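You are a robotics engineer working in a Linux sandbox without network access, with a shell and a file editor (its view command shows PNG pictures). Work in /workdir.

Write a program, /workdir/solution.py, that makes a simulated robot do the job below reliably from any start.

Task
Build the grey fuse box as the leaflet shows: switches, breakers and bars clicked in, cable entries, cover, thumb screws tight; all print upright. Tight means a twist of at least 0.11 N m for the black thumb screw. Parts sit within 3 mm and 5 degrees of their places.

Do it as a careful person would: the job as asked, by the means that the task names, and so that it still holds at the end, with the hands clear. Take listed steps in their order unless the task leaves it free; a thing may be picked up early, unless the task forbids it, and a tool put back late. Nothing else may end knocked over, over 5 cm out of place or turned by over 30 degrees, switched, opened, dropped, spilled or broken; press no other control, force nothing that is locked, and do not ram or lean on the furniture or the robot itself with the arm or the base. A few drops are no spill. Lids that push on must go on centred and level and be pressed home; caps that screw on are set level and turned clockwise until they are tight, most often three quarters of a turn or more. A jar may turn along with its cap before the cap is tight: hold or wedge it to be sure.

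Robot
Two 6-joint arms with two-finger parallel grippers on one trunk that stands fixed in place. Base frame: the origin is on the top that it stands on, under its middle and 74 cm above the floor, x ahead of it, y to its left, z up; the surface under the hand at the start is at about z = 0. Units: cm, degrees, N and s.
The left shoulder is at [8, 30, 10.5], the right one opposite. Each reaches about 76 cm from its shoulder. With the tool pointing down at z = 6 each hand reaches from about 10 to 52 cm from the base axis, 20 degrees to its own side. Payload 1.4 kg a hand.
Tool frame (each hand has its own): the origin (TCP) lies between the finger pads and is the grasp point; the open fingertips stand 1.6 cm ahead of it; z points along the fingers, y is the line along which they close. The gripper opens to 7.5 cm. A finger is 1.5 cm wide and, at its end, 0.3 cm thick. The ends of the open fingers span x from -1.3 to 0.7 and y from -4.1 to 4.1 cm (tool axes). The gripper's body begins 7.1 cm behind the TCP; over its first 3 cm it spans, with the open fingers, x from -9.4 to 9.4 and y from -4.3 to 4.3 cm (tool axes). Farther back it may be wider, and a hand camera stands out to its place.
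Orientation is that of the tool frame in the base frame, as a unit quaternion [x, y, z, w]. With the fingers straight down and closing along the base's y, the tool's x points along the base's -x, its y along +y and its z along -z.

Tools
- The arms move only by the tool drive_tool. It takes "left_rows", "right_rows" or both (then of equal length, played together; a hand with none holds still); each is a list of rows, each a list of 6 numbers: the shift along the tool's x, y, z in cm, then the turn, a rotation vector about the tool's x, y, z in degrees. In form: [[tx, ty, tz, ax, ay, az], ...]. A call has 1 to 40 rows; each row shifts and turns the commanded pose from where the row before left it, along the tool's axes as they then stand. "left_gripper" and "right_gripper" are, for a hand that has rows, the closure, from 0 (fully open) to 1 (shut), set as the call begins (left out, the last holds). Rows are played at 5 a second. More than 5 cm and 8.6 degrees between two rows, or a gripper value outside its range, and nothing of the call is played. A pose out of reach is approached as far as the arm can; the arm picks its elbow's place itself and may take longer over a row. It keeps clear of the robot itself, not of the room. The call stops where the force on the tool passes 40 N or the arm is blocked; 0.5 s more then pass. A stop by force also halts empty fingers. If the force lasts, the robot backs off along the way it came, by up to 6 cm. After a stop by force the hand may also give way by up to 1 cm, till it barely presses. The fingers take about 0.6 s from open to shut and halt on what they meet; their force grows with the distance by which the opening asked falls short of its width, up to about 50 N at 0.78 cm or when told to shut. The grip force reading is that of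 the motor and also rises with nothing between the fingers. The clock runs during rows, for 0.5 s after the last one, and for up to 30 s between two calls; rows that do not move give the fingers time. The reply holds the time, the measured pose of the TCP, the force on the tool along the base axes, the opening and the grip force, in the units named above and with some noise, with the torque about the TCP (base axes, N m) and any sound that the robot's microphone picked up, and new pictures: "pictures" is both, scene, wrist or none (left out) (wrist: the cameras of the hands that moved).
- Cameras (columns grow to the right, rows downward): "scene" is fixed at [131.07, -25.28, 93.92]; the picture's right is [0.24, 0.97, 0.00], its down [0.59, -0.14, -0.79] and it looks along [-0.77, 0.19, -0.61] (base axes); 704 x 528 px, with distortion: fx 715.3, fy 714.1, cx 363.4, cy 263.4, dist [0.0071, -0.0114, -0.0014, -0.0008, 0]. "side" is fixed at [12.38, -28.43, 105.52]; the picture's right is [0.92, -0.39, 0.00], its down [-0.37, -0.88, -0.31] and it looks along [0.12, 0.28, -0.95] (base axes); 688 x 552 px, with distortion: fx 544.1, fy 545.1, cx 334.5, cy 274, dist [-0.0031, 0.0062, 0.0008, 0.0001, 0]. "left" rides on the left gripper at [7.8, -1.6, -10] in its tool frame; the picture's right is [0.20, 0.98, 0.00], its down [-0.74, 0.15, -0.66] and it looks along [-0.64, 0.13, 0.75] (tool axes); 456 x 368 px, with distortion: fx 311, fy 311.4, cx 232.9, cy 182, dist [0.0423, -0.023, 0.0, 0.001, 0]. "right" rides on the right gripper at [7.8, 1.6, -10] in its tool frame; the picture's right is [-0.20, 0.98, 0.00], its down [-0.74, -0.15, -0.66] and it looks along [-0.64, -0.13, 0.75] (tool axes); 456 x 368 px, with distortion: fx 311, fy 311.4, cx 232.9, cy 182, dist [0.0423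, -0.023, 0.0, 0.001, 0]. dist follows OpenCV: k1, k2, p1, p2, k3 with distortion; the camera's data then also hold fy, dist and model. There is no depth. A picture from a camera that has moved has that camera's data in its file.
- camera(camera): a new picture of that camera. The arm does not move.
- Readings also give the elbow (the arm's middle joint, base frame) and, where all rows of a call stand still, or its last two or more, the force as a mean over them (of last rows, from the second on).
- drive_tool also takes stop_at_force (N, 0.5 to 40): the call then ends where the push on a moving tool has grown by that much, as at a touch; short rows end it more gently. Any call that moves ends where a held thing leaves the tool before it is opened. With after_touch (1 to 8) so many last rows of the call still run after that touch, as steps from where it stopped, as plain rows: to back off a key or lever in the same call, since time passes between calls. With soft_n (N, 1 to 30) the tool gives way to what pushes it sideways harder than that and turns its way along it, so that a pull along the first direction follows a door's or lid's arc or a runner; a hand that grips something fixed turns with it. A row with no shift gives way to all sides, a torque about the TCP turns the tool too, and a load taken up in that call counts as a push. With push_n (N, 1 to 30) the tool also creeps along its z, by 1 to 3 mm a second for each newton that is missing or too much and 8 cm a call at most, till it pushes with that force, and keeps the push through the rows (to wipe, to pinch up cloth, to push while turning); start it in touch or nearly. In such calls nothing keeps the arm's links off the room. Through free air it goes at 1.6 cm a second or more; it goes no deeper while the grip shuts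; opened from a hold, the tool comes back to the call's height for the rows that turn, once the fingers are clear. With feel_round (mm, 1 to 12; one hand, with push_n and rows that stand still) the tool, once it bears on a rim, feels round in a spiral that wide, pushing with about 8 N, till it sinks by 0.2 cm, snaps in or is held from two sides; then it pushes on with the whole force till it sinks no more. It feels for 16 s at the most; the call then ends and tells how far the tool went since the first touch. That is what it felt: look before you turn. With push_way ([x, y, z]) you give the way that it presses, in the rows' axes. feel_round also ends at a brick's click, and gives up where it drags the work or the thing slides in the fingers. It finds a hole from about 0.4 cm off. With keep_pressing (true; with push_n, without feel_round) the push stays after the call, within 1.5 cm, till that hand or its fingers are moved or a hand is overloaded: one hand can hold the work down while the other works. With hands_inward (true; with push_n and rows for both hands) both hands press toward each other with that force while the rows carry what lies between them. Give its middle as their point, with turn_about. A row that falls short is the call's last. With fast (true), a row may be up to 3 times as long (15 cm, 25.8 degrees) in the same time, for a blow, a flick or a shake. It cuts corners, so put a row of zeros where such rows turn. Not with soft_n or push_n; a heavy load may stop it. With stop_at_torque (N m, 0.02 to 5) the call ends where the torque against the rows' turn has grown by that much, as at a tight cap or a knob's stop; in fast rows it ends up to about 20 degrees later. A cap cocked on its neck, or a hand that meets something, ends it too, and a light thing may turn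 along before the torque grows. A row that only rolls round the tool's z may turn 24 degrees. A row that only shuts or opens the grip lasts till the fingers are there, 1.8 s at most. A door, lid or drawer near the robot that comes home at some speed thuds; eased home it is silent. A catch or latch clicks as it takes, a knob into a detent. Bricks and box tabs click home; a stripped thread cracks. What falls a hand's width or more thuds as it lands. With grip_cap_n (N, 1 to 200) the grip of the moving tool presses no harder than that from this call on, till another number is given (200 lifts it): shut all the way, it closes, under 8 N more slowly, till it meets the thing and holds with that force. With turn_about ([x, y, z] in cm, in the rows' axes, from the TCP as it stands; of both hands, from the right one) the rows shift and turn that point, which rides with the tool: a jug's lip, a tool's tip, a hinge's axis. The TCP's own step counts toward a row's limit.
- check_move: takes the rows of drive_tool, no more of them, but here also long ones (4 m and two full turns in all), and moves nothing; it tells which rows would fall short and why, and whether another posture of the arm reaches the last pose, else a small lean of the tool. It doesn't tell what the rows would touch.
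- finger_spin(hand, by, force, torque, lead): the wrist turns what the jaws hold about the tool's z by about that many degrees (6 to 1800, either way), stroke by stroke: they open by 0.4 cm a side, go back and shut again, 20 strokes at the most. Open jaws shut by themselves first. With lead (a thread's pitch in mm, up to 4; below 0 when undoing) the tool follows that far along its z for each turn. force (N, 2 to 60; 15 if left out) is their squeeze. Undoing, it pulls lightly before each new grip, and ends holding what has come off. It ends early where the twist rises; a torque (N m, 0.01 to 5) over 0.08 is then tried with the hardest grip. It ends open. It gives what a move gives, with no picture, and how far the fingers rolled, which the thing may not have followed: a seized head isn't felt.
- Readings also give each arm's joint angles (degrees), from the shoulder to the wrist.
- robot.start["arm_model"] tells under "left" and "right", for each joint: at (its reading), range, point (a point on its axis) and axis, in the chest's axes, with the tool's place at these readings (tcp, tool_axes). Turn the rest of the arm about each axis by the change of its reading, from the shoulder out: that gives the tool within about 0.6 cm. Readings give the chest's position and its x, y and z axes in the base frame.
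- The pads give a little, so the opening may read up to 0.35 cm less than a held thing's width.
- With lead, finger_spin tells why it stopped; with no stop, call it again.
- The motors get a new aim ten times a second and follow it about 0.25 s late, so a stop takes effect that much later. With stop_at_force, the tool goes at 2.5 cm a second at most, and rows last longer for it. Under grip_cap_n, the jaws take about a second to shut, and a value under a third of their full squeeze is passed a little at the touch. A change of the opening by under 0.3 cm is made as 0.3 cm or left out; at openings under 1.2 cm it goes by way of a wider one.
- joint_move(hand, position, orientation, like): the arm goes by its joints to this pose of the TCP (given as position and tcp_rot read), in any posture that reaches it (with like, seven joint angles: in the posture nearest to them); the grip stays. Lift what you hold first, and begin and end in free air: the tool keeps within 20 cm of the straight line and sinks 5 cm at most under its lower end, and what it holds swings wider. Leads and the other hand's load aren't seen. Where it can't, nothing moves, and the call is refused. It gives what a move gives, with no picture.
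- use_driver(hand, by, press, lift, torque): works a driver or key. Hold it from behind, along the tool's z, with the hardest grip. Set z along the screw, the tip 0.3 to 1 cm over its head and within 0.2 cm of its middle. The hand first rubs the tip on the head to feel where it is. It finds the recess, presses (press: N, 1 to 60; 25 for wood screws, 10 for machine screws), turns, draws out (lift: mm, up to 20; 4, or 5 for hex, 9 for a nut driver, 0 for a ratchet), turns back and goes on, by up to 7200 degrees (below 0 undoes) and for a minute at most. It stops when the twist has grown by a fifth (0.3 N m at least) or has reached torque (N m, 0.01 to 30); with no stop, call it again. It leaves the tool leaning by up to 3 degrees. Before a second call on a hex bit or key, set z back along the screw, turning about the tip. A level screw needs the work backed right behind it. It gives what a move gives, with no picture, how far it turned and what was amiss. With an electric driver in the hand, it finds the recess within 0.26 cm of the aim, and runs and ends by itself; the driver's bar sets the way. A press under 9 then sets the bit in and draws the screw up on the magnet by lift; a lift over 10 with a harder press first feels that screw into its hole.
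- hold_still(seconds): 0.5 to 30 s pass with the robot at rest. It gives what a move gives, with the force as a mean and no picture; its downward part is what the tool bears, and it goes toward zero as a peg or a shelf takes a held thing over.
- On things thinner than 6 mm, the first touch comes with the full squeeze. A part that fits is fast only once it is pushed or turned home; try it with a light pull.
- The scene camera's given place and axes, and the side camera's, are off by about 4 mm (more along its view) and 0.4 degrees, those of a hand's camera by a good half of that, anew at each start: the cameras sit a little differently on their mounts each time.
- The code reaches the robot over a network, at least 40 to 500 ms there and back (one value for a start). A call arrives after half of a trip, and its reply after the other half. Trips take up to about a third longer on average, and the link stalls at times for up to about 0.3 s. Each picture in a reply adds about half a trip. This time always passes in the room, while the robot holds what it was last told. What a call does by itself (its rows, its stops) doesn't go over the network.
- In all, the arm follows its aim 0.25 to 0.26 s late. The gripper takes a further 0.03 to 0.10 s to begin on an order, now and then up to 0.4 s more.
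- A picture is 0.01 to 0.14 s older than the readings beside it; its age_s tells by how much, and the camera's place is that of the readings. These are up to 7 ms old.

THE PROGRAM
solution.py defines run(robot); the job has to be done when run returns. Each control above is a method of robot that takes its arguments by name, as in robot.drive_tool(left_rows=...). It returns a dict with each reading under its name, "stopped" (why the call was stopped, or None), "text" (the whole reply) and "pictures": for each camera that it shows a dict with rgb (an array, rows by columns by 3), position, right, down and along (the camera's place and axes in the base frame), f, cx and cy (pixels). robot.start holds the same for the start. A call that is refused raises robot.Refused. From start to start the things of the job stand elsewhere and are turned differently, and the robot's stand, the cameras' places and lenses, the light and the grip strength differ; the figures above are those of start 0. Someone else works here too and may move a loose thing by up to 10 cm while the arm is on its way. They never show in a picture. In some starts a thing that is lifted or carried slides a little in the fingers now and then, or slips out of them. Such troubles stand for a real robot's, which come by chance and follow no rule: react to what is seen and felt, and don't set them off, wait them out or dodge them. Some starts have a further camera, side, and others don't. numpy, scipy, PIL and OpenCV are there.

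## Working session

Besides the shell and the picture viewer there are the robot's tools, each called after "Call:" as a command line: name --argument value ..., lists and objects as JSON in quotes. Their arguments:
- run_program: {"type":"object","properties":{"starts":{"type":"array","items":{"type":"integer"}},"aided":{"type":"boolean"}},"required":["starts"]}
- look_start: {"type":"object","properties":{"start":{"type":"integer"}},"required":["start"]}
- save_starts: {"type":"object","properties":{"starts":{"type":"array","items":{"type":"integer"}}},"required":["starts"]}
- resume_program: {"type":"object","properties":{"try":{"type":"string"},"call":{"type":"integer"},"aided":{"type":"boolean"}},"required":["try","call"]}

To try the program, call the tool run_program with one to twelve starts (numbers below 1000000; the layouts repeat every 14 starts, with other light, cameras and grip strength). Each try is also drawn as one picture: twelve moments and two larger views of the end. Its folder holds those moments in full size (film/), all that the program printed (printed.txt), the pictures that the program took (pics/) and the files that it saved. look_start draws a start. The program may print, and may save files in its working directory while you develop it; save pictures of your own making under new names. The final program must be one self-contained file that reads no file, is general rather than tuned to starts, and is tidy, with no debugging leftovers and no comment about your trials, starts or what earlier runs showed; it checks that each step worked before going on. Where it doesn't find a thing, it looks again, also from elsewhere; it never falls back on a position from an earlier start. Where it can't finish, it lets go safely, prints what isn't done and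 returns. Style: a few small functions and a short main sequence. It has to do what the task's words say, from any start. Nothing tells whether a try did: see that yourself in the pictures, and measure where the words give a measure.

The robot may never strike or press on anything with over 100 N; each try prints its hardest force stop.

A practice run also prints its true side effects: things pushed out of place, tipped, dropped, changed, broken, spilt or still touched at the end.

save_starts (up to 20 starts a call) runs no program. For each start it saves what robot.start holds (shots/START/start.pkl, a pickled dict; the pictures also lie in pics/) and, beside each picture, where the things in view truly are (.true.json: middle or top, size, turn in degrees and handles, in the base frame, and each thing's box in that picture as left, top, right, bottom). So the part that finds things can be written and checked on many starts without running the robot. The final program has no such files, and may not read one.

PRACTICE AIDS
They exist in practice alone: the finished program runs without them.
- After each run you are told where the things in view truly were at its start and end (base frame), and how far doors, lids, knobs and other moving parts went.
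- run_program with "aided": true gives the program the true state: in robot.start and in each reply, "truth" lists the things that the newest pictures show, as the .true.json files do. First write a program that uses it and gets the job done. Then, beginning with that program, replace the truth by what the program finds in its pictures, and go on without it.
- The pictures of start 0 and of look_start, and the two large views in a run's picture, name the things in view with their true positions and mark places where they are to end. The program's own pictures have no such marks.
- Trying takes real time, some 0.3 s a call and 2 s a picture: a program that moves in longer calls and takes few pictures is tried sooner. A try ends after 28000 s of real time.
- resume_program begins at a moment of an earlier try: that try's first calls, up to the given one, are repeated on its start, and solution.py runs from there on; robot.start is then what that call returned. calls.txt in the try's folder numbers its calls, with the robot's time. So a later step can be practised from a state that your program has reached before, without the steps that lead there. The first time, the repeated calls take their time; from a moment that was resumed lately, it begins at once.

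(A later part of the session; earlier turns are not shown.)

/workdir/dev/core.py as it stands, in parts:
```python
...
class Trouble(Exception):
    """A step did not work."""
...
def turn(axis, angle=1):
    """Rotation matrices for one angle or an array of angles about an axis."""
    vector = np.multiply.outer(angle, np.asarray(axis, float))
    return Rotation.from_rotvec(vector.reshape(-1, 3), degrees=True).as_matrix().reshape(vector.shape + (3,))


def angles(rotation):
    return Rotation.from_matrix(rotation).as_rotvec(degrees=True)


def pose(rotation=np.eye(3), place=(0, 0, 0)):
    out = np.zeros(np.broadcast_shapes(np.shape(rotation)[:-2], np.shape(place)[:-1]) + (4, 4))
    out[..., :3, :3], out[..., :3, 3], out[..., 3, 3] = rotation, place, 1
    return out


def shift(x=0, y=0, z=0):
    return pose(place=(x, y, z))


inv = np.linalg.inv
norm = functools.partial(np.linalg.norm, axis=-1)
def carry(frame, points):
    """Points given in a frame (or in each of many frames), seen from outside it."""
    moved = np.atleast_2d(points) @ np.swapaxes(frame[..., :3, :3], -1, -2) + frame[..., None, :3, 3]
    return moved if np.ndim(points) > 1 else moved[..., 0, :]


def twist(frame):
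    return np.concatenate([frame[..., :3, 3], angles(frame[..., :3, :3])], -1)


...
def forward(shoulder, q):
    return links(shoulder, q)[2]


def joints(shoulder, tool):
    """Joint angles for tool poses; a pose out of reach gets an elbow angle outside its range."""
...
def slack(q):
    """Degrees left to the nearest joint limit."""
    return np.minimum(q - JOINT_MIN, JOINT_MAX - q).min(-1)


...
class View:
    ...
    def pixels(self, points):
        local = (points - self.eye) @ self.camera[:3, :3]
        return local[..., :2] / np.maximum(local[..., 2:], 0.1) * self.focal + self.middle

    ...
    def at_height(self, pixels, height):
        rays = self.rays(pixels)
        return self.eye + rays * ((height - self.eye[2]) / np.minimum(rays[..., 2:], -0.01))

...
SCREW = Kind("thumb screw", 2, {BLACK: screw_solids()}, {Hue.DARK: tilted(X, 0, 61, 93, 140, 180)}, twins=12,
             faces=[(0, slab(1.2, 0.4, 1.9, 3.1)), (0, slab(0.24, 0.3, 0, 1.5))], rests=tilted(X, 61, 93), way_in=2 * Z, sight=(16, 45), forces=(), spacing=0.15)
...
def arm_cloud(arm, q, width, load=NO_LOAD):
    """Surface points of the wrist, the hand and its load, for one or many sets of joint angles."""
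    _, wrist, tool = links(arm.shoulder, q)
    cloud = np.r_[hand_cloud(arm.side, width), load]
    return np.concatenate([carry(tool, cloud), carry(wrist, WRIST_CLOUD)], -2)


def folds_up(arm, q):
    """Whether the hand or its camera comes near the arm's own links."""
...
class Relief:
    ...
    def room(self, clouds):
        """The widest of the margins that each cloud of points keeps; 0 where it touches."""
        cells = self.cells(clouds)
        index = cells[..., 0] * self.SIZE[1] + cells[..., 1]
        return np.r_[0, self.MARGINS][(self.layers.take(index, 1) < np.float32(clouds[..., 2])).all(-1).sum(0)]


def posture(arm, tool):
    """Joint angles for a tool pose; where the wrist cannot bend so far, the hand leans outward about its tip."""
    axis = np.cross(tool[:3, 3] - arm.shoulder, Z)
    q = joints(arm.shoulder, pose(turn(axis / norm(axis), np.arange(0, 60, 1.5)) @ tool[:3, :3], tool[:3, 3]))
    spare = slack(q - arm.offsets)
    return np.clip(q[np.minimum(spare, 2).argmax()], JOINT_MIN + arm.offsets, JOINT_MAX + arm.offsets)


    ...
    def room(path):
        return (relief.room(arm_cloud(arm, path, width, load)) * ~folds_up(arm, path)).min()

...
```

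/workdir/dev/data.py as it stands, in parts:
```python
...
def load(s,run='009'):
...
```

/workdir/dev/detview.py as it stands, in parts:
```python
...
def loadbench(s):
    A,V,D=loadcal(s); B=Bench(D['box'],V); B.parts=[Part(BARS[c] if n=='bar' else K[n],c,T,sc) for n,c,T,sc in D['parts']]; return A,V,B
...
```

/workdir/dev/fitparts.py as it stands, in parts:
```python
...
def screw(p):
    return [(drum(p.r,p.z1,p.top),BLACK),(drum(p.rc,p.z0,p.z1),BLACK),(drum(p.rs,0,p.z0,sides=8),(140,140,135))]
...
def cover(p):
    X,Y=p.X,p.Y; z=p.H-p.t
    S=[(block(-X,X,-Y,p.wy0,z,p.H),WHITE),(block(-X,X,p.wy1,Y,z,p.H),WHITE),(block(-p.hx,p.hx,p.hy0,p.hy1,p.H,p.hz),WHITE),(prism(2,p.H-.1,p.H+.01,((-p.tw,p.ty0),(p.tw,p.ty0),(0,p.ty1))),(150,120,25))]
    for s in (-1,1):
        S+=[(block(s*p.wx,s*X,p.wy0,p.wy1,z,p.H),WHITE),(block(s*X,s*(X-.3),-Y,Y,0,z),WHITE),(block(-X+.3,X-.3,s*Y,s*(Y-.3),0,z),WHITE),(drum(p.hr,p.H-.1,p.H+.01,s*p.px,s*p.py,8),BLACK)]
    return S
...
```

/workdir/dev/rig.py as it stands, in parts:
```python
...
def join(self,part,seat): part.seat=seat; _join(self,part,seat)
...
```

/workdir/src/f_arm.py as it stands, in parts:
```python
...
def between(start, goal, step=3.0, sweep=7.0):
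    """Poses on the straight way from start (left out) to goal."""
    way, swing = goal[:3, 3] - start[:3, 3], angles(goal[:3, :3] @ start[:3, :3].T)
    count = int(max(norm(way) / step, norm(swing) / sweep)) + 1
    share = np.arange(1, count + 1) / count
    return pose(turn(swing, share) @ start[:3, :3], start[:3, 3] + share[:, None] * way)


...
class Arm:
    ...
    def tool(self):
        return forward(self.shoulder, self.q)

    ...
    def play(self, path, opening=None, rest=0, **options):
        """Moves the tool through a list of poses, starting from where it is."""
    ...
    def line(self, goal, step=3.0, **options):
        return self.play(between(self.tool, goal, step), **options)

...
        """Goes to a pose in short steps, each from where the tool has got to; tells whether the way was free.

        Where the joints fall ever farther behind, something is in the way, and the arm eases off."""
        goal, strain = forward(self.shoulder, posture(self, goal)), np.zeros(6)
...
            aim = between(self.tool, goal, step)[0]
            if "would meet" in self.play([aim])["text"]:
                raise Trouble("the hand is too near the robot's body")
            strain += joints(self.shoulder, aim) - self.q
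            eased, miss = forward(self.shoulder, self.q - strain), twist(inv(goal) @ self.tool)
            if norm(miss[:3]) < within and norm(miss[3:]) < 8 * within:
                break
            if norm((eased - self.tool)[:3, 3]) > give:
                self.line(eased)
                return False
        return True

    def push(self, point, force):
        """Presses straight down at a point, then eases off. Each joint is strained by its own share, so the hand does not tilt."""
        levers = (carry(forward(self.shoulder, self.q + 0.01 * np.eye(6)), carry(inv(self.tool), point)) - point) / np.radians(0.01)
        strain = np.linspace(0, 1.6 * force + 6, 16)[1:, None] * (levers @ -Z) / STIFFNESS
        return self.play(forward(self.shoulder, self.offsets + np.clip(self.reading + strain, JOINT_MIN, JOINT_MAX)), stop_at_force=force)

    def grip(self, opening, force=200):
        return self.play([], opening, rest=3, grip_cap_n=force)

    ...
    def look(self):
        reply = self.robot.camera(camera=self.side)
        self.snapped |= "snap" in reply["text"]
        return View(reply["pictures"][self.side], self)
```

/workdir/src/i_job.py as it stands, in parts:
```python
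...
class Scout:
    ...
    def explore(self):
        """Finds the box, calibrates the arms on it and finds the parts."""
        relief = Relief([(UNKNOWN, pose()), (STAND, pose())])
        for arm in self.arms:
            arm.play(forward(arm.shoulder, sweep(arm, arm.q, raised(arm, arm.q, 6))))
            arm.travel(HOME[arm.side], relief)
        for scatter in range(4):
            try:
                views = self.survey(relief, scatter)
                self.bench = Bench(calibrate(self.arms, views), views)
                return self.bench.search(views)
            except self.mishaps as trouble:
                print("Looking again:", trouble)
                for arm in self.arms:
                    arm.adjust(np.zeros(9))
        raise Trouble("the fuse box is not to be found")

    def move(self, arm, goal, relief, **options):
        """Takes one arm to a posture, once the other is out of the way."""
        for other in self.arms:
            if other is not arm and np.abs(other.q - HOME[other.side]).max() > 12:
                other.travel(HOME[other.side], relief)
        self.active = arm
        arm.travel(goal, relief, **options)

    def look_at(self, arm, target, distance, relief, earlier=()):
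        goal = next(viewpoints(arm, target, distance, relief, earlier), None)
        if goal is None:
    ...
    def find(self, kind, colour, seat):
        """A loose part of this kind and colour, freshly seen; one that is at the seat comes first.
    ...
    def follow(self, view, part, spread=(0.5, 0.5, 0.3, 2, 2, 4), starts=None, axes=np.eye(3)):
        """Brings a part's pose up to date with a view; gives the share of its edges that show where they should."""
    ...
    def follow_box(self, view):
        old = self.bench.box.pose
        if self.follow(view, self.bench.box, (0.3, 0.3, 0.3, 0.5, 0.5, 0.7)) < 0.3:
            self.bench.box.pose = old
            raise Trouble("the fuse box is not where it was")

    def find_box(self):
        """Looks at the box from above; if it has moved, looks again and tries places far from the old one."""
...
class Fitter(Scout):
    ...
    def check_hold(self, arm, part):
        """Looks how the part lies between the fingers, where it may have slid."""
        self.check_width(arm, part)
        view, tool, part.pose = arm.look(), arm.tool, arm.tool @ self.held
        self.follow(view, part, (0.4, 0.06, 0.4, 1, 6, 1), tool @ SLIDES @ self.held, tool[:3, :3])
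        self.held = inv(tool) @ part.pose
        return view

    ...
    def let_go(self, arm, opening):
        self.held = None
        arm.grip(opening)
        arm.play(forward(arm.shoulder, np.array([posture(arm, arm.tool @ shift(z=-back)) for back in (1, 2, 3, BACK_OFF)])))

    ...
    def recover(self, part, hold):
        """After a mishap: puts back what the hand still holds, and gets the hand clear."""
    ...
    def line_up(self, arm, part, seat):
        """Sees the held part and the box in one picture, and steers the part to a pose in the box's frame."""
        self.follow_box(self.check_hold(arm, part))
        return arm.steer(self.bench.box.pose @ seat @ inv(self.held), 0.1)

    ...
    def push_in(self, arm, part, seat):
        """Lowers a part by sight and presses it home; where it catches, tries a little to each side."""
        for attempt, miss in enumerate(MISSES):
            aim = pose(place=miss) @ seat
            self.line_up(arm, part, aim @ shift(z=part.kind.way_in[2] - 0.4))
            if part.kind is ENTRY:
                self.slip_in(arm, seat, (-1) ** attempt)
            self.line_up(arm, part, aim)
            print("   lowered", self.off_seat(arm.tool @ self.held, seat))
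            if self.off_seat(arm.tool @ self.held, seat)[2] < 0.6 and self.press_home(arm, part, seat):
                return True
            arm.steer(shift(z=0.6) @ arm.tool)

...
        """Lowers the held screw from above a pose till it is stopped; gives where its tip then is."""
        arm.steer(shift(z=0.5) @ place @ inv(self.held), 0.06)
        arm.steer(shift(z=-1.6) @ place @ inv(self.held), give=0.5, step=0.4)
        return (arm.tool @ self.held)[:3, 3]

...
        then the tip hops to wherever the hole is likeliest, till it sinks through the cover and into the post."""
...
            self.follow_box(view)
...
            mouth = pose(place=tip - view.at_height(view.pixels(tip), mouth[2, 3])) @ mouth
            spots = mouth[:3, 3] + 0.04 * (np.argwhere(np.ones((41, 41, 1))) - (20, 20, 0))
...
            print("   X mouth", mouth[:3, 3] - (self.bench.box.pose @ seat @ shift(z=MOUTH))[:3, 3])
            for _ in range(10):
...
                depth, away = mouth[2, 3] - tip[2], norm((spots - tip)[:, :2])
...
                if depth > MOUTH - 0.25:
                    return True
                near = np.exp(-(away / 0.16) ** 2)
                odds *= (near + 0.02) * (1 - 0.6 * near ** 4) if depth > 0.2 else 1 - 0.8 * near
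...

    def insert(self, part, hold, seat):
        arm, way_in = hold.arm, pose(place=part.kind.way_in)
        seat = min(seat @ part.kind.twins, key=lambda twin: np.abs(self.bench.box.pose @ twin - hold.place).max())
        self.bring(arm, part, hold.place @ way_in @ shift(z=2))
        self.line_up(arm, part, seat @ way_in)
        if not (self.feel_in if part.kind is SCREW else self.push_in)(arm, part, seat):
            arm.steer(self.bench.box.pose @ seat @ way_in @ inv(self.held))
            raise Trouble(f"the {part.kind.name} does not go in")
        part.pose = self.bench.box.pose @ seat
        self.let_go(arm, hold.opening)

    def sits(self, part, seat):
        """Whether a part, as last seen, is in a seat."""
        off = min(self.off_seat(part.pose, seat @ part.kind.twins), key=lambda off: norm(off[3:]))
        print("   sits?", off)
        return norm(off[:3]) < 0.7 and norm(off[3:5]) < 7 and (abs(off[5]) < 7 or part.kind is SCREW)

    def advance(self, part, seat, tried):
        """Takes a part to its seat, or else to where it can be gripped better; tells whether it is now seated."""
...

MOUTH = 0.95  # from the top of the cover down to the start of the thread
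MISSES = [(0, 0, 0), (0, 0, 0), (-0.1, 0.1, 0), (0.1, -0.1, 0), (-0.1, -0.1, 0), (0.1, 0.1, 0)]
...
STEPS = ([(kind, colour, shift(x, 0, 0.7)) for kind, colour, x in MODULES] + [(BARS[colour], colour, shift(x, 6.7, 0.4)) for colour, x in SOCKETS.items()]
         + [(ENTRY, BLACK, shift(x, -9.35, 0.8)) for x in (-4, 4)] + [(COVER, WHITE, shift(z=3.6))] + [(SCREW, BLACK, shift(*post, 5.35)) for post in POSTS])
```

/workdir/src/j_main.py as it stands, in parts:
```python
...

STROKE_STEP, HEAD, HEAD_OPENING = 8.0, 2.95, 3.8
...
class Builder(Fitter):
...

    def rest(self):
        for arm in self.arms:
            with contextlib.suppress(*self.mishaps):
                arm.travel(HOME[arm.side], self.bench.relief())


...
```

```bash
cd /workdir; a=$(grep -n "plan yellow breaker c7" runs/023_start357/log.txt | head -1 | cut -d: -f1); b=$(grep -n "DONE breaker" runs/023_start357/log.txt | cut -d: -f1); sed -n "$a,$((b+3))p" runs/023_start357/log.txt > /tmp/x.txt; tail -42 /tmp/x.txt | sed -E 's/ +/ /g; s/\[ /[/g; s/stopped in row ([0-9]+).*/STOP \1/; s/moved.*TRUE/TRUE/' | cut -c1-140
```

```text
 #360 406s l1 [-0.06 -0.05 -0.1 ] at [35.95 -8.09 12.6 ] F [4.3 -3.6 1.6] w 4.44 
 #361 407s l1 [-0.14 0.02 -0.16] at [35.97 -8.13 12.81] F [7.8 -7.8 2.8] w 4.44 
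 v362 fit yellow breaker 0.65 at [36.39 -7.16 9.13] TRUE yellow ci [36.0, -7.1, 9.0] y-90 t0
 v362 fit box 0.80 at [36.41 -0.12 5.43] TRUE grey fuse [36.0, 0.0, 4.2] y-90 t0
 #363 409s l1 [0.26 -0.04 0.61] at [35.85 -8.14 12.06] F [-0.7 1.1 -1. ] w 4.44 
 #364 410s l1 [0.24 -0.01 0.59] at [36.01 -8.09 11.54] F [-2.3 2.6 -1.9] w 4.44 
 #365 411s l1 [0.24 -0.05 0.64] at [35.95 -8.07 10.82] F [3.4 -3.9 0.2] w 4.44 
 #366 412s l1 [0.2 -0.03 0.64] at [36.02 -8.23 10.5 ] F [1.4 -1.6 0.4] w 4.44 
 #367 413s l1 [0.21 -0.07 0.46] at [36. -8.28 10.18] F [2.1 -1.1 1.2] w 4.44 
 #368 414s l1 [0.33 -0.1 0.6 ] at [35.98 -8.27 10.08] F [3.5 -4.3 3.4] w 4.44 
 #369 415s l1 [0.28 -0.07 0.51] at [35.97 -8.26 10.01] F [0.2 0.2 2.1] w 4.44 
 #370 416s l1 [-0.7 0.22 -1.46] at [36.06 -8.18 10.12] F [2.2 -2.5 0.7] w 4.44 
 lowered [-0.06 0.08 0.61 0.48 -0.64 0.03]
 #371 417s l1 [-0.25 0.03 -0.55] at [36.02 -8.21 10.61] F [-6.3 7.6 -4.8] w 4.44 
 #372 418s l1 [-0.02 0.04 -0.11] at [36.1 -8.13 10.77] F [-3. 2.4 -4.8] w 4.44 
 v373 fit yellow breaker 0.58 at [36.53 -7.21 7.07] TRUE yellow ci [36.1, -7.2, 7.0] y-90 t1
 v373 fit box 0.81 at [36.43 -0.08 5.38] TRUE grey fuse [36.0, 0.0, 4.2] y-90 t0
 #374 420s l1 [-0.35 0.06 -0.6 ] at [36.04 -8.24 11.85] F [-3.1 1.9 -3. ] w 4.44 
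 #375 421s l1 [-0.25 0.09 -0.44] at [36.19 -8.22 12.31] F [-8. 7.4 -5.4] w 4.44 
 #376 422s l1 [-0.33 -0. -0.45] at [36.12 -8.42 12.84] F [-6. 7. -5.8] w 4.44 
 v377 fit yellow breaker 0.61 at [36.52 -7.44 9.16] TRUE yellow ci [36.2, -7.3, 9.2] y-90 t0
 v377 fit box 0.82 at [36.31 -0.2 5.31] TRUE grey fuse [36.0, 0.0, 4.2] y-90 t0
 #378 424s l1 [0.26 -0.05 0.64] at [36.14 -8.38 11.85] F [-1. -0.1 -0.8] w 4.44 
 #379 425s l1 [0.22 -0.06 0.58] at [36.09 -8.39 11.12] F [4.2 -3.9 1.2] w 4.44 
 #380 426s l1 [0.19 -0.05 0.55] at [36.08 -8.41 10.52] F [4. -4.5 0.9] w 4.44 
 #381 427s l1 [0.18 -0.05 0.54] at [36.05 -8.54 10.03] F [7.8 -8.5 2.9] w 4.44 
 #382 428s l1 [0.29 -0.07 0.58] at [35.93 -8.44 9.9 ] F [9.2 -7.9 3.6] w 4.44 
 #383 429s l1 [0.16 0.05 0.5 ] at [36.02 -8.39 9.79] F [-3.5 4. -0.6] w 4.44 
 #384 430s l1 [0.07 -0.03 0.42] at [36.11 -8.33 9.77] F [-8.6 8.2 -2.6] w 4.44 
 #385 431s l1 [-0. -0.11 0.42] at [36.02 -8.39 9.73] F [-6.7 8.1 -0.9] w 4.44 
 #386 432s l1 [-0.1 0.12 -1.4 ] at [36.09 -8.3 9.87] F [-3.1 3.1 -3.9] w 4.44 
 lowered [-0.08 0.23 0.48 0.41 -0.1 0.3 ]
 #387 435s l15 [7.38 -3.23 8.29] {'stop_at_force': 14} at [36.03 -8.35 9.81] F [-0.7 1.1 -0.2] w 4.44 STOP 7
 #388 440s l15 [10.98 -4.68 12.72] {'stop_at_force': 24} at [36.04 -8.33 9.76] F [0.8 -1.2 3. ] w 4.44 STOP 9
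 #389 447s l15 [14.3 -6.11 16.9 ] {'stop_at_force': 34} at [35.9 -8.37 9.27] F [-0.5 1.3 2.8] w 4.44 heard: snap STOP 11
 pressed True [-0.04 -0.04 -0.1 -0.23 0.09 0.28]
 #390 449s l3 [0. 0. 0.] {'grip_cap_n': 200, 'left_gripper': 0.22666666666666668} at [35.78 -8.29 9.14] F [-3.1 3.1 1.4] w 5.83 
 #391 450s l4 [-0.29 0.11 -4.49] at [35.53 -6.86 12.25] F [-4.4 4.9 -2. ] w 5.83 
DONE breaker 450s
 #393 454s l12 [2.43 -6.01 -13.67] at [29.48 -0. 24.22] F [2.2 -3.5 2.1] w 5.83 
 #394 456s l3 [0. 0. 0.] {'grip_cap_n': 200, 'left_gripper': 0.0} at [29.42 0.06 24.12] F [1.2 -1.9 0.8] w 7.5 
 v395 fit box 0.75 at [36.38 -0.09 5.36] TRUE grey fuse [36.0, 0.0, 4.2] y-90 t0
```

```bash
cd /workdir; dev/py - <<'E'
from rig import *
import glob
last=None
for f in sorted(glob.glob('/workdir/runs/023_start357/v*.pkl')):
    n=int(f[-8:-4])
    if n>376:
        D=pickle.load(open(f,'rb')); s=[(t['name'][:6],t['centre'],t['yaw']) for t in D['truth'] if ('yellow' in t['name'] and t['centre'][1]<0) or 'cover' in t['name'] and t['centre'][2]>6]
        y=[x for x in s if x[0]=='yellow']
        if y and y!=last: print(n,s); last=y
E
grep -h -A1 "lowered" runs/020_*/log.txt | grep lowered | awk '{gsub(/[][]/," "); printf "%s ",$4} END{print ""}'
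```

```text
377 [('yellow', [36.2, -7.3, 9.2], -90.0)]
395 [('yellow', [36.0, -7.2, 5.7], -90.0)]
825 [('white ', [36.0, 0.2, 6.9], -91.0), ('yellow', [36.0, -7.1, 5.7], -90.0)]
1094 [('white ', [36.1, 0.3, 6.9], -91.0), ('yellow', [36.1, -7.1, 5.7], -90.0)]
1383 [('white ', [36.1, 0.5, 6.9], -91.0), ('yellow', [36.1, -6.9, 5.8], -90.0)]
2073 [('white ', [36.2, 0.6, 6.9], -91.0), ('yellow', [36.1, -6.8, 5.8], -90.0)]
0.05 0.09 0.37 0.68 0.54 0.57 0.55 0.06 0.05 0.59 0.5 0.6 0.64 0.52 0.41 0.47 0.08 0.06 0.6 0.59 0.49 0.57 0.6 0.6 0.59 0.11 0.06 0.57 0.52 0.61 0.57 0.54 0.9 0.92 0.95 0.71 0.63 2.98 0.41 0.18 0.14 -0.08 -0.04 0.13 0.05 0.15 0.52 0.58 0.58 0.6 0.67 0.61 0.62 0.63 0.6 
```

```bash
cd /workdir; grep -h -B1 "sits?" runs/023_*/log.txt | grep -v "^--" | paste - - | grep screw | sed -E 's/ +/ /g; s/\[ /[/g; s/moved.*TRUE black thu/T/; s/black thumb //; s/ at \[[^]]*\]//' | awk '/ fit /' | cut -c1-130; echo; grep -h "examined.*screw" runs/023_*/log.txt | sed -E 's/ +/ /g; s/\[ /[/g; s/moved \[[^]]*\]//; s/black thumb screw//; s/TRUE black thu//; s/ examined v[0-9]+//' | cut -c1-100 | awk '{printf "%s | ", $0; if (NR%2==0) print ""}'
```

```text
 v441 fit screw 0.84 T [29.0, 9.5, 8.1] y-139 t0	 sits? [-0.03 0.06 -0.11 -0.28 0.11 0.22]
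 v1131 fit screw 0.79 T [43.2, -9.4, 8.1] y180 t0	 sits? [0.05 0.17 -0.14 -0.49 -0.05 0.02]
 v1053 fit screw 0.88 T [28.9, 9.5, 8.1] y114 t0	 sits? [-0.02 0.1 -0.11 -0.11 0.15 0.22]
 v1297 fit screw 0.77 T [42.9, -9.5, 8.1] y-49 t0	 sits? [-0.12 -0.21 -0.16 0.36 -0.07 -0.05]
 v441 fit screw 0.82 T [23.9, 14.5, 8.1] y-85 t0	 sits? [0.03 0.19 -0.2 -0.04 -0.14 0.14]
 v713 fit screw 0.73 T [37.9, -4.5, 8.1] y-47 t0	 sits? [-0.03 -0.15 -0.06 0.23 0.06 0.07]
 v428 fit screw 0.82 T [29.0, 9.6, 8.1] y-65 t0	 sits? [0.1 0.18 -0.12 -0.1 -0.03 -0.18]
 v780 fit screw 0.85 T [43.0, -9.4, 8.1] y-48 t0	 sits? [-0.28 -0.21 -0.2 0.77 0.01 0.01]
 v498 fit screw 0.84 T [28.9, 14.5, 8.1] y-123 t0	 sits? [-0.03 0.23 -0.11 -0.1 0.1 -0.01]
 v739 fit screw 0.87 T [42.9, -4.5, 8.1] y-175 t0	 sits? [0.05 0.23 -0.26 -0.44 -0.02 0.04]
 v351 fit screw 0.91 T [29.0, 9.5, 8.1] y-77 t0	 sits? [-0.05 -0.24 -0.07 -0.25 -0.11 0.22]
 v568 fit screw 0.88 T [43.0, -9.6, 8.1] y-60 t0	 sits? [-0.05 -0.27 -0.22 0.3 -0. -0.01]
 v462 fit screw 0.80 T [24.0, 14.5, 8.1] y106 t0	 sits? [0.05 0.08 -0.01 -0.36 0.21 -0.26]
 v709 fit screw 0.79 T [38.0, -4.5, 8.1] y180 t0	 sits? [-0.04 -0.17 -0.09 0.29 0.23 0.32]

  0.47 [7.05 2.3 1.36]  t95  [6.9, 2.1, 1.3] y126 t93 |   0.47 [19.91 -18.7 1.97]  t146  [20.3, -18.7, 1.9] y-8 t147 | 
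  0.69 [18.96 -17.34 1.36]  t95  [18.6, -17.5, 1.3] y159 t93 |   0.64 [39.38 -30.96 2.14]  t62  [39.5, -30.8, 2.1] y62 t61 | 
  0.47 [7.07 1.65 1.35]  t95  [6.9, 2.1, 1.3] y126 t93 |   0.72 [12.95 11.39 1.35]  t94  [12.5, 11.7, 1.3] y37 t93 | 
  0.81 [26.71 -15.31 2.19]  t59  [26.7, -15.3, 2.1] y-94 t61 |   0.68 [27.04 -15.96 2.57]  t96  [26.8, -16.0, 2.5] y-28 t93 | 
  0.80 [17.95 18.6 1.04]  t57  [17.7, 18.9, 0.9] y-88 t61 |   0.74 [18.67 -12.45 0.96]  t61  [18.7, -12.5, 0.9] y-48 t61 | 
  0.45 [18.87 -12.54 0.95]  t61  [18.7, -12.5, 0.9] y-48 t61 |   0.48 [18.91 -12.57 0.93]  t62  [18.7, -12.5, 0.9] y-48 t61 | 
  0.54 [18.55 -12.58 0.92]  t63  [18.7, -12.5, 0.9] y-48 t61 |   0.51 [17.77 -8.54 0.93]  t62  [17.8, -8.6, 0.9] y60 t61 | 
  0.62 [20.04 -17.29 1.33]  t93  [19.6, -17.3, 1.3] y158 t93 |   0.57 [17.63 -15.85 1.45]  t94  [17.3, -15.7, 1.3] y-33 t93 | 
  0.62 [38.18 -28.56 2.14]  t62  [38.1, -28.2, 2.1] y-100 t61 |   0.72 [38.51 -28.56 2.13]  t62  [38.4, -28.6, 2.1] y-109 t61 | 
  0.14 [18.37 -15.97 1.19]  t94  [17.5, -22.5, 1.3] y158 t93 |   0.64 [17.95 -22.48 1.3 ]  t93  [17.5, -22.5, 1.3] y158 t93 | 
  0.70 [38.59 -28.29 2.14]  t62  [38.5, -28.0, 2.1] y-168 t61 |   0.69 [13.84 0.37 0.97]  t60  [13.3, 0.1, 0.9] y-32 t61 | 
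  0.74 [33.78 -26.75 2.15]  t61  [33.7, -26.8, 2.1] y132 t61 |   0.66 [15.42 -19.65 1.58]  t179  [15.3, -19.6, 1.6] y-9 t180 | 
  0.44 [14.24 -10.89 1.3 ]  t92  [14.1, -10.9, 1.3] y-93 t93 |   0.61 [33.13 -23.78 2.18]  t60  [32.9, -23.4, 2.1] y173 t61 | 
  0.45 [20.07 -27.83 0.94]  t63  [20.3, -26.7, 1.6] y178 t180 |   0.52 [14.7 -32.67 0.99]  t59  [15.1, -32.6, 0.9] y55 t61 | 
  0.84 [25.34 -24.3 2.2 ]  t59  [25.3, -24.3, 2.1] y45 t61 |   0.58 [19.93 -26.62 1.59]  t178  [20.3, -26.7, 1.6] y178 t180 | 
  0.48 [20.28 -26.7 1.57]  t179  [20.4, -26.7, 1.6] y178 t180 |   0.64 [20.21 -26.62 1.62]  t176  [20.4, -26.7, 1.6] y178 t180 | 
  0.60 [31.54 -32.18 2.54]  t94  [31.7, -32.1, 2.5] y-30 t93 |   0.76 [38.66 -27.29 2.15]  t61  [38.6, -27.1, 2.1] y-175 t61 | 
  0.50 [22.15 -20.06 1.53]  t103  [21.8, -20.0, 1.4] y-138 t101 |   0.61 [24.85 -24.75 2.51]  t93  [25.0, -24.8, 2.5] y48 t93 | 
  0.68 [36.89 -27.79 2.13]  t62  [36.8, -27.7, 2.1] y31 t61 |   0.54 [37.31 -27.64 2.14]  t64  [37.5, -27.8, 2.1] y27 t61 | 
  0.43 [21.7 -20.01 1.51]  t102  [21.8, -20.0, 1.4] y-137 t101 |   0.67 [37.42 -27.54 2.14]  t63  [37.6, -27.5, 2.1] y26 t61 | 
  0.42 [20.23 -8.73 1.7 ]  t93  [20.0, -8.8, 1.3] y42 t93 |   0.70 [39.87 -26.51 2.15]  t61  [39.7, -26.4, 2.1] y95 t61 | 
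  0.61 [25.76 -16.36 2.52]  t93  [25.9, -16.2, 2.5] y-44 t93 |   0.68 [38.55 -23.94 2.15]  t61  [38.5, -23.8, 2.1] y55 t61 | 
  0.60 [15.51 -20.56 0.97]  t60  [15.5, -20.4, 0.9] y20 t61 |   0.48 [18.28 -3.57 1.22]  t88  [18.0, -3.4, 1.3] y-81 t93 | 
  0.63 [31.6 -30.98 2.15]  t61  [31.6, -30.8, 2.1] y-174 t61 |   0.60 [14.87 -6.69 1.33]  t93  [14.6, -6.8, 1.3] y0 t93 | 
  0.71 [31.27 -26.95 2.17]  t60  [31.0, -26.8, 2.1] y-14 t61 |   0.60 [6.36 12.1 1.27]  t91  [6.2, 12.5, 1.3] y125 t93 | 
  0.54 [21.19 -16.16 2.13]  t62  [21.0, -16.0, 2.1] y131 t61 | 
```

```bash
cd /workdir; dev/py - <<'E'
from sub import sub
s=open('/workdir/src/f_arm.py').read()
a=s.index('    def steer('); b=s.index('    def push(')
s=s[:a]+'''    def nudge(self, aim):
        """One step toward a pose; gives how far the joints have fallen behind since the strain was last cleared."""
        if "would meet" in self.play([aim])["text"]:
            raise Trouble("the hand is too near the robot's body")
        self.strain += joints(self.shoulder, aim) - self.q
        return norm((forward(self.shoulder, self.q - self.strain) - self.tool)[:3, 3])

    def ease(self):
        """Takes the strain off; touch is the pose in which the tool bore it."""
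        self.touch = self.tool
        self.line(forward(self.shoulder, self.q - self.strain))

    def steer(self, goal, within=0.12, give=1.1, step=0.8):
        """Goes to a pose in short steps, each from where the tool has got to; tells whether the way was free.

        Where the joints fall ever farther behind, something is in the way, and the arm eases off."""
        goal, self.strain = forward(self.shoulder, posture(self, goal)), np.zeros(6)
        for _ in range(len(between(self.tool, goal, step)) + 3):
            behind = self.nudge(between(self.tool, goal, step)[0])
            self.touch, miss = self.tool, twist(inv(goal) @ self.tool)
            if norm(miss[:3]) < within and norm(miss[3:]) < 8 * within:
                break
            if behind > give:
                self.ease()
                return False
        return True

'''+s[b:]
s=s.replace('''        """Takes the strain off; touch is the pose in which the tool bore it."""
        self.touch = self.tool
''','')
s=s.replace('''something is in the way, and the arm eases off."""''','''something is in the way: touch keeps that pose, and the arm eases off."""''')
open('/workdir/src/f_arm.py','w').write(s)
s=open('/workdir/src/i_job.py').read()
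a=s.index('    def probe('); b=s.index('    def insert(')
s=s[:a]+'''    def probe(self, arm, place):
        """Lowers the held screw from above a pose till it is stopped; gives where its tip was then."""
        arm.steer(shift(z=0.5) @ place @ inv(self.held), 0.1)
        arm.steer(shift(z=-1.8) @ place @ inv(self.held), give=0.7, step=0.4)
        return (arm.touch @ self.held)[:3, 3]

    def rub(self, arm, mouth):
        """Slides the tip of a screw that is through the cover round on the post, till it drops in; the cover gives way."""
        start, arm.strain = arm.tool @ self.held, np.zeros(6)
        arm.nudge(shift(z=-0.55) @ arm.tool)
        for radius in 0.075 * np.sqrt(np.arange(1, 40)):
            tip = arm.tool @ self.held
            print("   X rub", tip[:3, 3] - mouth[:3, 3])
            if tip[2, 3] < mouth[2, 3] - 0.6:
                break
            spot = start[:3, 3] + radius * turn(Z, 2700 * radius) @ X
            if arm.nudge(pose(start[:3, :3], (*spot[:2], tip[2, 3])) @ inv(self.held)) > 1.5:
                break
        arm.ease()
        arm.steer(shift(z=-1.2) @ arm.tool, give=0.7, step=0.4)
        return (arm.touch @ self.held)[:3, 3]

    def feel_in(self, arm, part, seat):
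        """Finds the hole for a screw. A touch on the cover beside it tells how far the tip is from the camera;
        then the tip hops to wherever the hole is likeliest, till it sinks through the cover."""
        for side in (0.9, -0.9, 0.9, -0.9):
            self.line_up(arm, part, seat @ shift(z=MOUTH + 1))
            tip = self.probe(arm, pose(place=side * arm.tool[:3, 1]) @ self.bench.box.pose @ seat @ shift(z=MOUTH))
            rebound = (arm.tool @ self.held)[2, 3] - tip[2]
            view = self.check_hold(arm, part)
            self.follow_box(view)
            mouth, tip = self.bench.box.pose @ seat @ shift(z=MOUTH), part.pose[:3, 3]
            mouth = pose(place=tip - view.at_height(view.pixels(tip), mouth[2, 3] + rebound)) @ mouth
            spots = mouth[:3, 3] + 0.05 * (np.argwhere(np.ones((33, 33, 1))) - (16, 16, 0))
            odds = np.exp(-(norm(spots - mouth[:3, 3]) / 0.4) ** 2)
            print("   X mouth", mouth[:3, 3] - (self.bench.box.pose @ seat @ shift(z=MOUTH))[:3, 3], rebound)
            for _ in range(10):
                arm.play([shift(z=mouth[2, 3] + 0.5 - tip[2]) @ arm.tool])
                tip = self.probe(arm, pose(mouth[:3, :3], spots[odds.argmax()]))
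                print("   X hop aim", spots[odds.argmax()][:2] - mouth[:2, 3], "tip", tip - mouth[:3, 3])
                if mouth[2, 3] - tip[2] > 0.22:
                    break
                odds *= 1 - 0.8 * np.exp(-(norm((spots - tip)[:, :2]) / 0.2) ** 2)
            if 0.22 < mouth[2, 3] - tip[2] < 0.75:
                tip = self.rub(arm, mouth)
                print("   X rubbed", tip - mouth[:3, 3])
            if mouth[2, 3] - tip[2] >= 0.75:
                return True
            arm.steer(shift(z=1.2) @ arm.tool)

'''+s[b:]
s=s.replace('''seat)[2] < 0.6 and self.press_home''','''seat)[2] < 0.8 and self.press_home''')
a=s.index('        except self.mishaps as trouble:\n            print("Trouble:", trouble)\n            part.failures'); b=s.index('MOUTH = 0.95')
s=s[:a]+'''        except self.mishaps as trouble:
            print("Trouble:", trouble)
            part.failures += 1
            if not (hold.seat and part.kind.clicks and arm.snapped):
                return self.recover(part, first)
            self.let_go(arm, hold.opening)
        finally:
            tried.append(hold.tool)
        if part.kind.clicks:
            return True
        view = arm.look()
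        self.follow_box(view)
        return self.follow(view, part) > (0.68 if part.kind is SCREW else 0.2) and self.sits(part, seat)


'''+s[b:]
open('/workdir/src/i_job.py','w').write(s)
s=open('/workdir/src/j_main.py').read()
a=s.index('STROKE_STEP, HEAD'); b=s.index('    def rest(self):')
s=s[:a]+'''STROKE_STEP, HEAD_OPENING = 8.0, 3.8
THREAD, THREAD_TURN = 0.55, 2200  # a screw's way down, and the turn that it takes
SNUG, TIGHT = 0.12, 0.25  # N m


def stroke(arm, relief, spot):
    """Tool poses for the longest clockwise turn of the fingers' pads about an upright axis; the hand leans where that helps."""
    runs = []
    for lean in range(-18, 19, 6):
        tools = pose(turn(Z, np.arange(0, -720, -STROKE_STEP)) @ turn(X, 180) @ turn(Y, lean), spot) @ shift(z=-1)
        q = joints(arm.shoulder, tools)
        fine = (slack(q - arm.offsets) > 5) & (relief.room(arm_cloud(arm, q, HEAD_OPENING)) > 0.1) & ~folds_up(arm, q)
        run = max((tools[first:first + np.argmin(np.r_[fine[first:first + 26], False])] for first in range(len(tools) // 2)), key=len)
        runs.append((len(run) - 0.5 * abs(lean), arm, run))
    return max(runs, key=lambda run: run[0])


class Builder(Fitter):
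    """turned is the angle by which the screw in hand has been run down."""
    turned = 0

    def turn_head(self, arm, way, firm):
        """One stroke on a screw's head, and the way back; gives the angle turned, and whether the twist stopped it."""
        arm.steer(way[0])
        arm.grip(0, 200 if firm else 10)
        if not 2.0 < arm.width < 2.7:
            raise Trouble("the screw's head is not between the fingers")
        start = arm.tool
        path = np.concatenate([between(a, b, sweep=STROKE_STEP / 2 + 0.5) for a, b in zip(way[:8], way[1:])]) if firm else way[1:]
        stopped = arm.play(path, stop_at_torque=TIGHT if firm else SNUG)["stopped"]
        angle = (30 - angles(arm.tool[:3, :3] @ start[:3, :3].T)[2]) % 360 - 30
        print("   stroke", firm, round(angle, 1), arm.reply[arm.side + "_torque"], bool(stopped))
        arm.grip(HEAD_OPENING)
        arm.play(way[max(0, int(angle / STROKE_STEP)):0:-1])
        return angle, bool(stopped)

    def tighten(self, part, seat):
        """Runs a screw that stands in its post down with a light grip, and turns it tight with a firm one.

        A stall counts as tight only once the screw has had about the turns that its thread takes."""
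        box = self.bench.box
        spot, relief = carry(box.pose @ seat, 1.95 * Z), self.bench.relief(part)
        _, arm, way = max((stroke(arm, relief, spot) for arm in self.arms), key=lambda run: run[0])
        if len(way) < 3:
            raise Trouble("no room to turn the screw")
        print("   strokes of", len(way), arm.side, way[0][2, 2])
        self.move(arm, posture(arm, shift(z=4) @ way[0]), self.bench.relief(), opening=HEAD_OPENING)
        self.follow_box(arm.look())
        way, firm, stalls = pose(place=carry(box.pose @ seat, 1.95 * Z) - spot) @ way, False, 0
        try:
            arm.steer(shift(z=2) @ way[0])
            while stalls < 12:
                angle, stopped = self.turn_head(arm, way, firm)
                self.turned += angle
                if firm and stopped and angle < np.interp(self.turned / THREAD_TURN, (0.7, 0.75, 0.95), (-30, 3.5, 7)):
                    print("   tight", self.turned)
                    return
                if self.turned > 1.6 * THREAD_TURN:
                    self.turned = 0
                    break
                firm, stalls = stopped, (stalls + 1) * (angle < 10)
            raise Trouble("the screw does not run down")
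        finally:
            self.let_go(arm, HEAD_OPENING)

    def build(self, kind, colour, seat):
        """Takes one part to its seat, putting it down and gripping it anew as often as need be."""
        tried, self.turned = [], 0
        for _ in range(25):
            try:
                self.find_box()
                part = self.find(kind, colour, (self.bench.box.pose @ seat)[:3, 3])
                if kind is SCREW and (self.turned > 500 or self.sits(part, seat)) or self.advance(part, seat, tried):
                    if kind is SCREW:
                        self.tighten(part, seat)
                    return self.bench.join(part, seat @ shift(z=-THREAD * (kind is SCREW)))
            except self.mishaps as trouble:
                print("Trouble:", trouble)
        raise Trouble(f"the {kind.name} could not be mounted")

'''+s[b:]
open('/workdir/src/j_main.py','w').write(s)
E
bash dev/build.sh; cat > dev/stk.py <<'E'
from rig import *
from detview import loadbench
for s in (112,114,115,116,117,119,120,121,122,123,124,125):
    A,V,B=loadbench(s); o=[]
    for kind,col,seat in STEPS[:12]:
        P=[p for p in B.parts if p.kind is kind and p.colour==col]
        if P: B.join(P[0],seat)
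    rel=B.relief()
    for kind,col,seat in STEPS[12:]:
        for a in A:
            m,_,w=stroke(a,rel,carry(B.box.pose@seat,1.95*Z)); o.append('%s %d/%.0f'%(a.side[0],len(w),np.degrees(np.arcsin(w[0][2,0])) if len(w) else 0))
    print(s%14,o,A[1].offsets.round(0))
E
dev/py dev/stk.py
```

```text
0 ['l 26/0', 'r 16/-18', 'l 0/0', 'r 19/-18'] [-0.  1.  0. -6.  0.  1.]
2 ['l 26/0', 'r 26/-6', 'l 0/0', 'r 26/0'] [-0.  0. -0.  5. -0.  1.]
3 ['l 26/0', 'r 16/-18', 'l 16/-18', 'r 26/-6'] [-0.  0.  0. -1.  1. -1.]
4 ['l 26/0', 'r 14/-18', 'l 0/0', 'r 17/-18'] [ 0.  0.  0. -7.  2.  0.]
5 ['l 26/0', 'r 23/-6', 'l 0/0', 'r 26/-6'] [-1. -0.  1.  3. -1. -4.]
7 ['l 26/0', 'r 16/-18', 'l 0/0', 'r 17/-12'] [ 0.  0.  0. -5.  2.  2.]
8 ['l 26/0', 'r 19/-12', 'l 0/0', 'r 26/-6'] [-0.  0.  0.  1. -0. -1.]
9 ['l 26/0', 'r 9/-18', 'l 13/-18', 'r 18/-18'] [-0.  0. -0. -3. -2. -2.]
10 ['l 26/0', 'r 19/-12', 'l 0/0', 'r 26/-6'] [-0. -0.  1.  1.  0. -3.]
11 ['l 26/0', 'r 17/-12', 'l 0/0', 'r 26/-6'] [-0. -0.  0.  1. -0.  3.]
12 ['l 26/0', 'r 26/-6', 'l 0/0', 'r 26/0'] [-0. -0.  0.  4.  0. -3.]
13 ['l 26/0', 'r 17/-18', 'l 19/-12', 'r 26/-6'] [-0.  0.  0.  1. -1. -5.]
```

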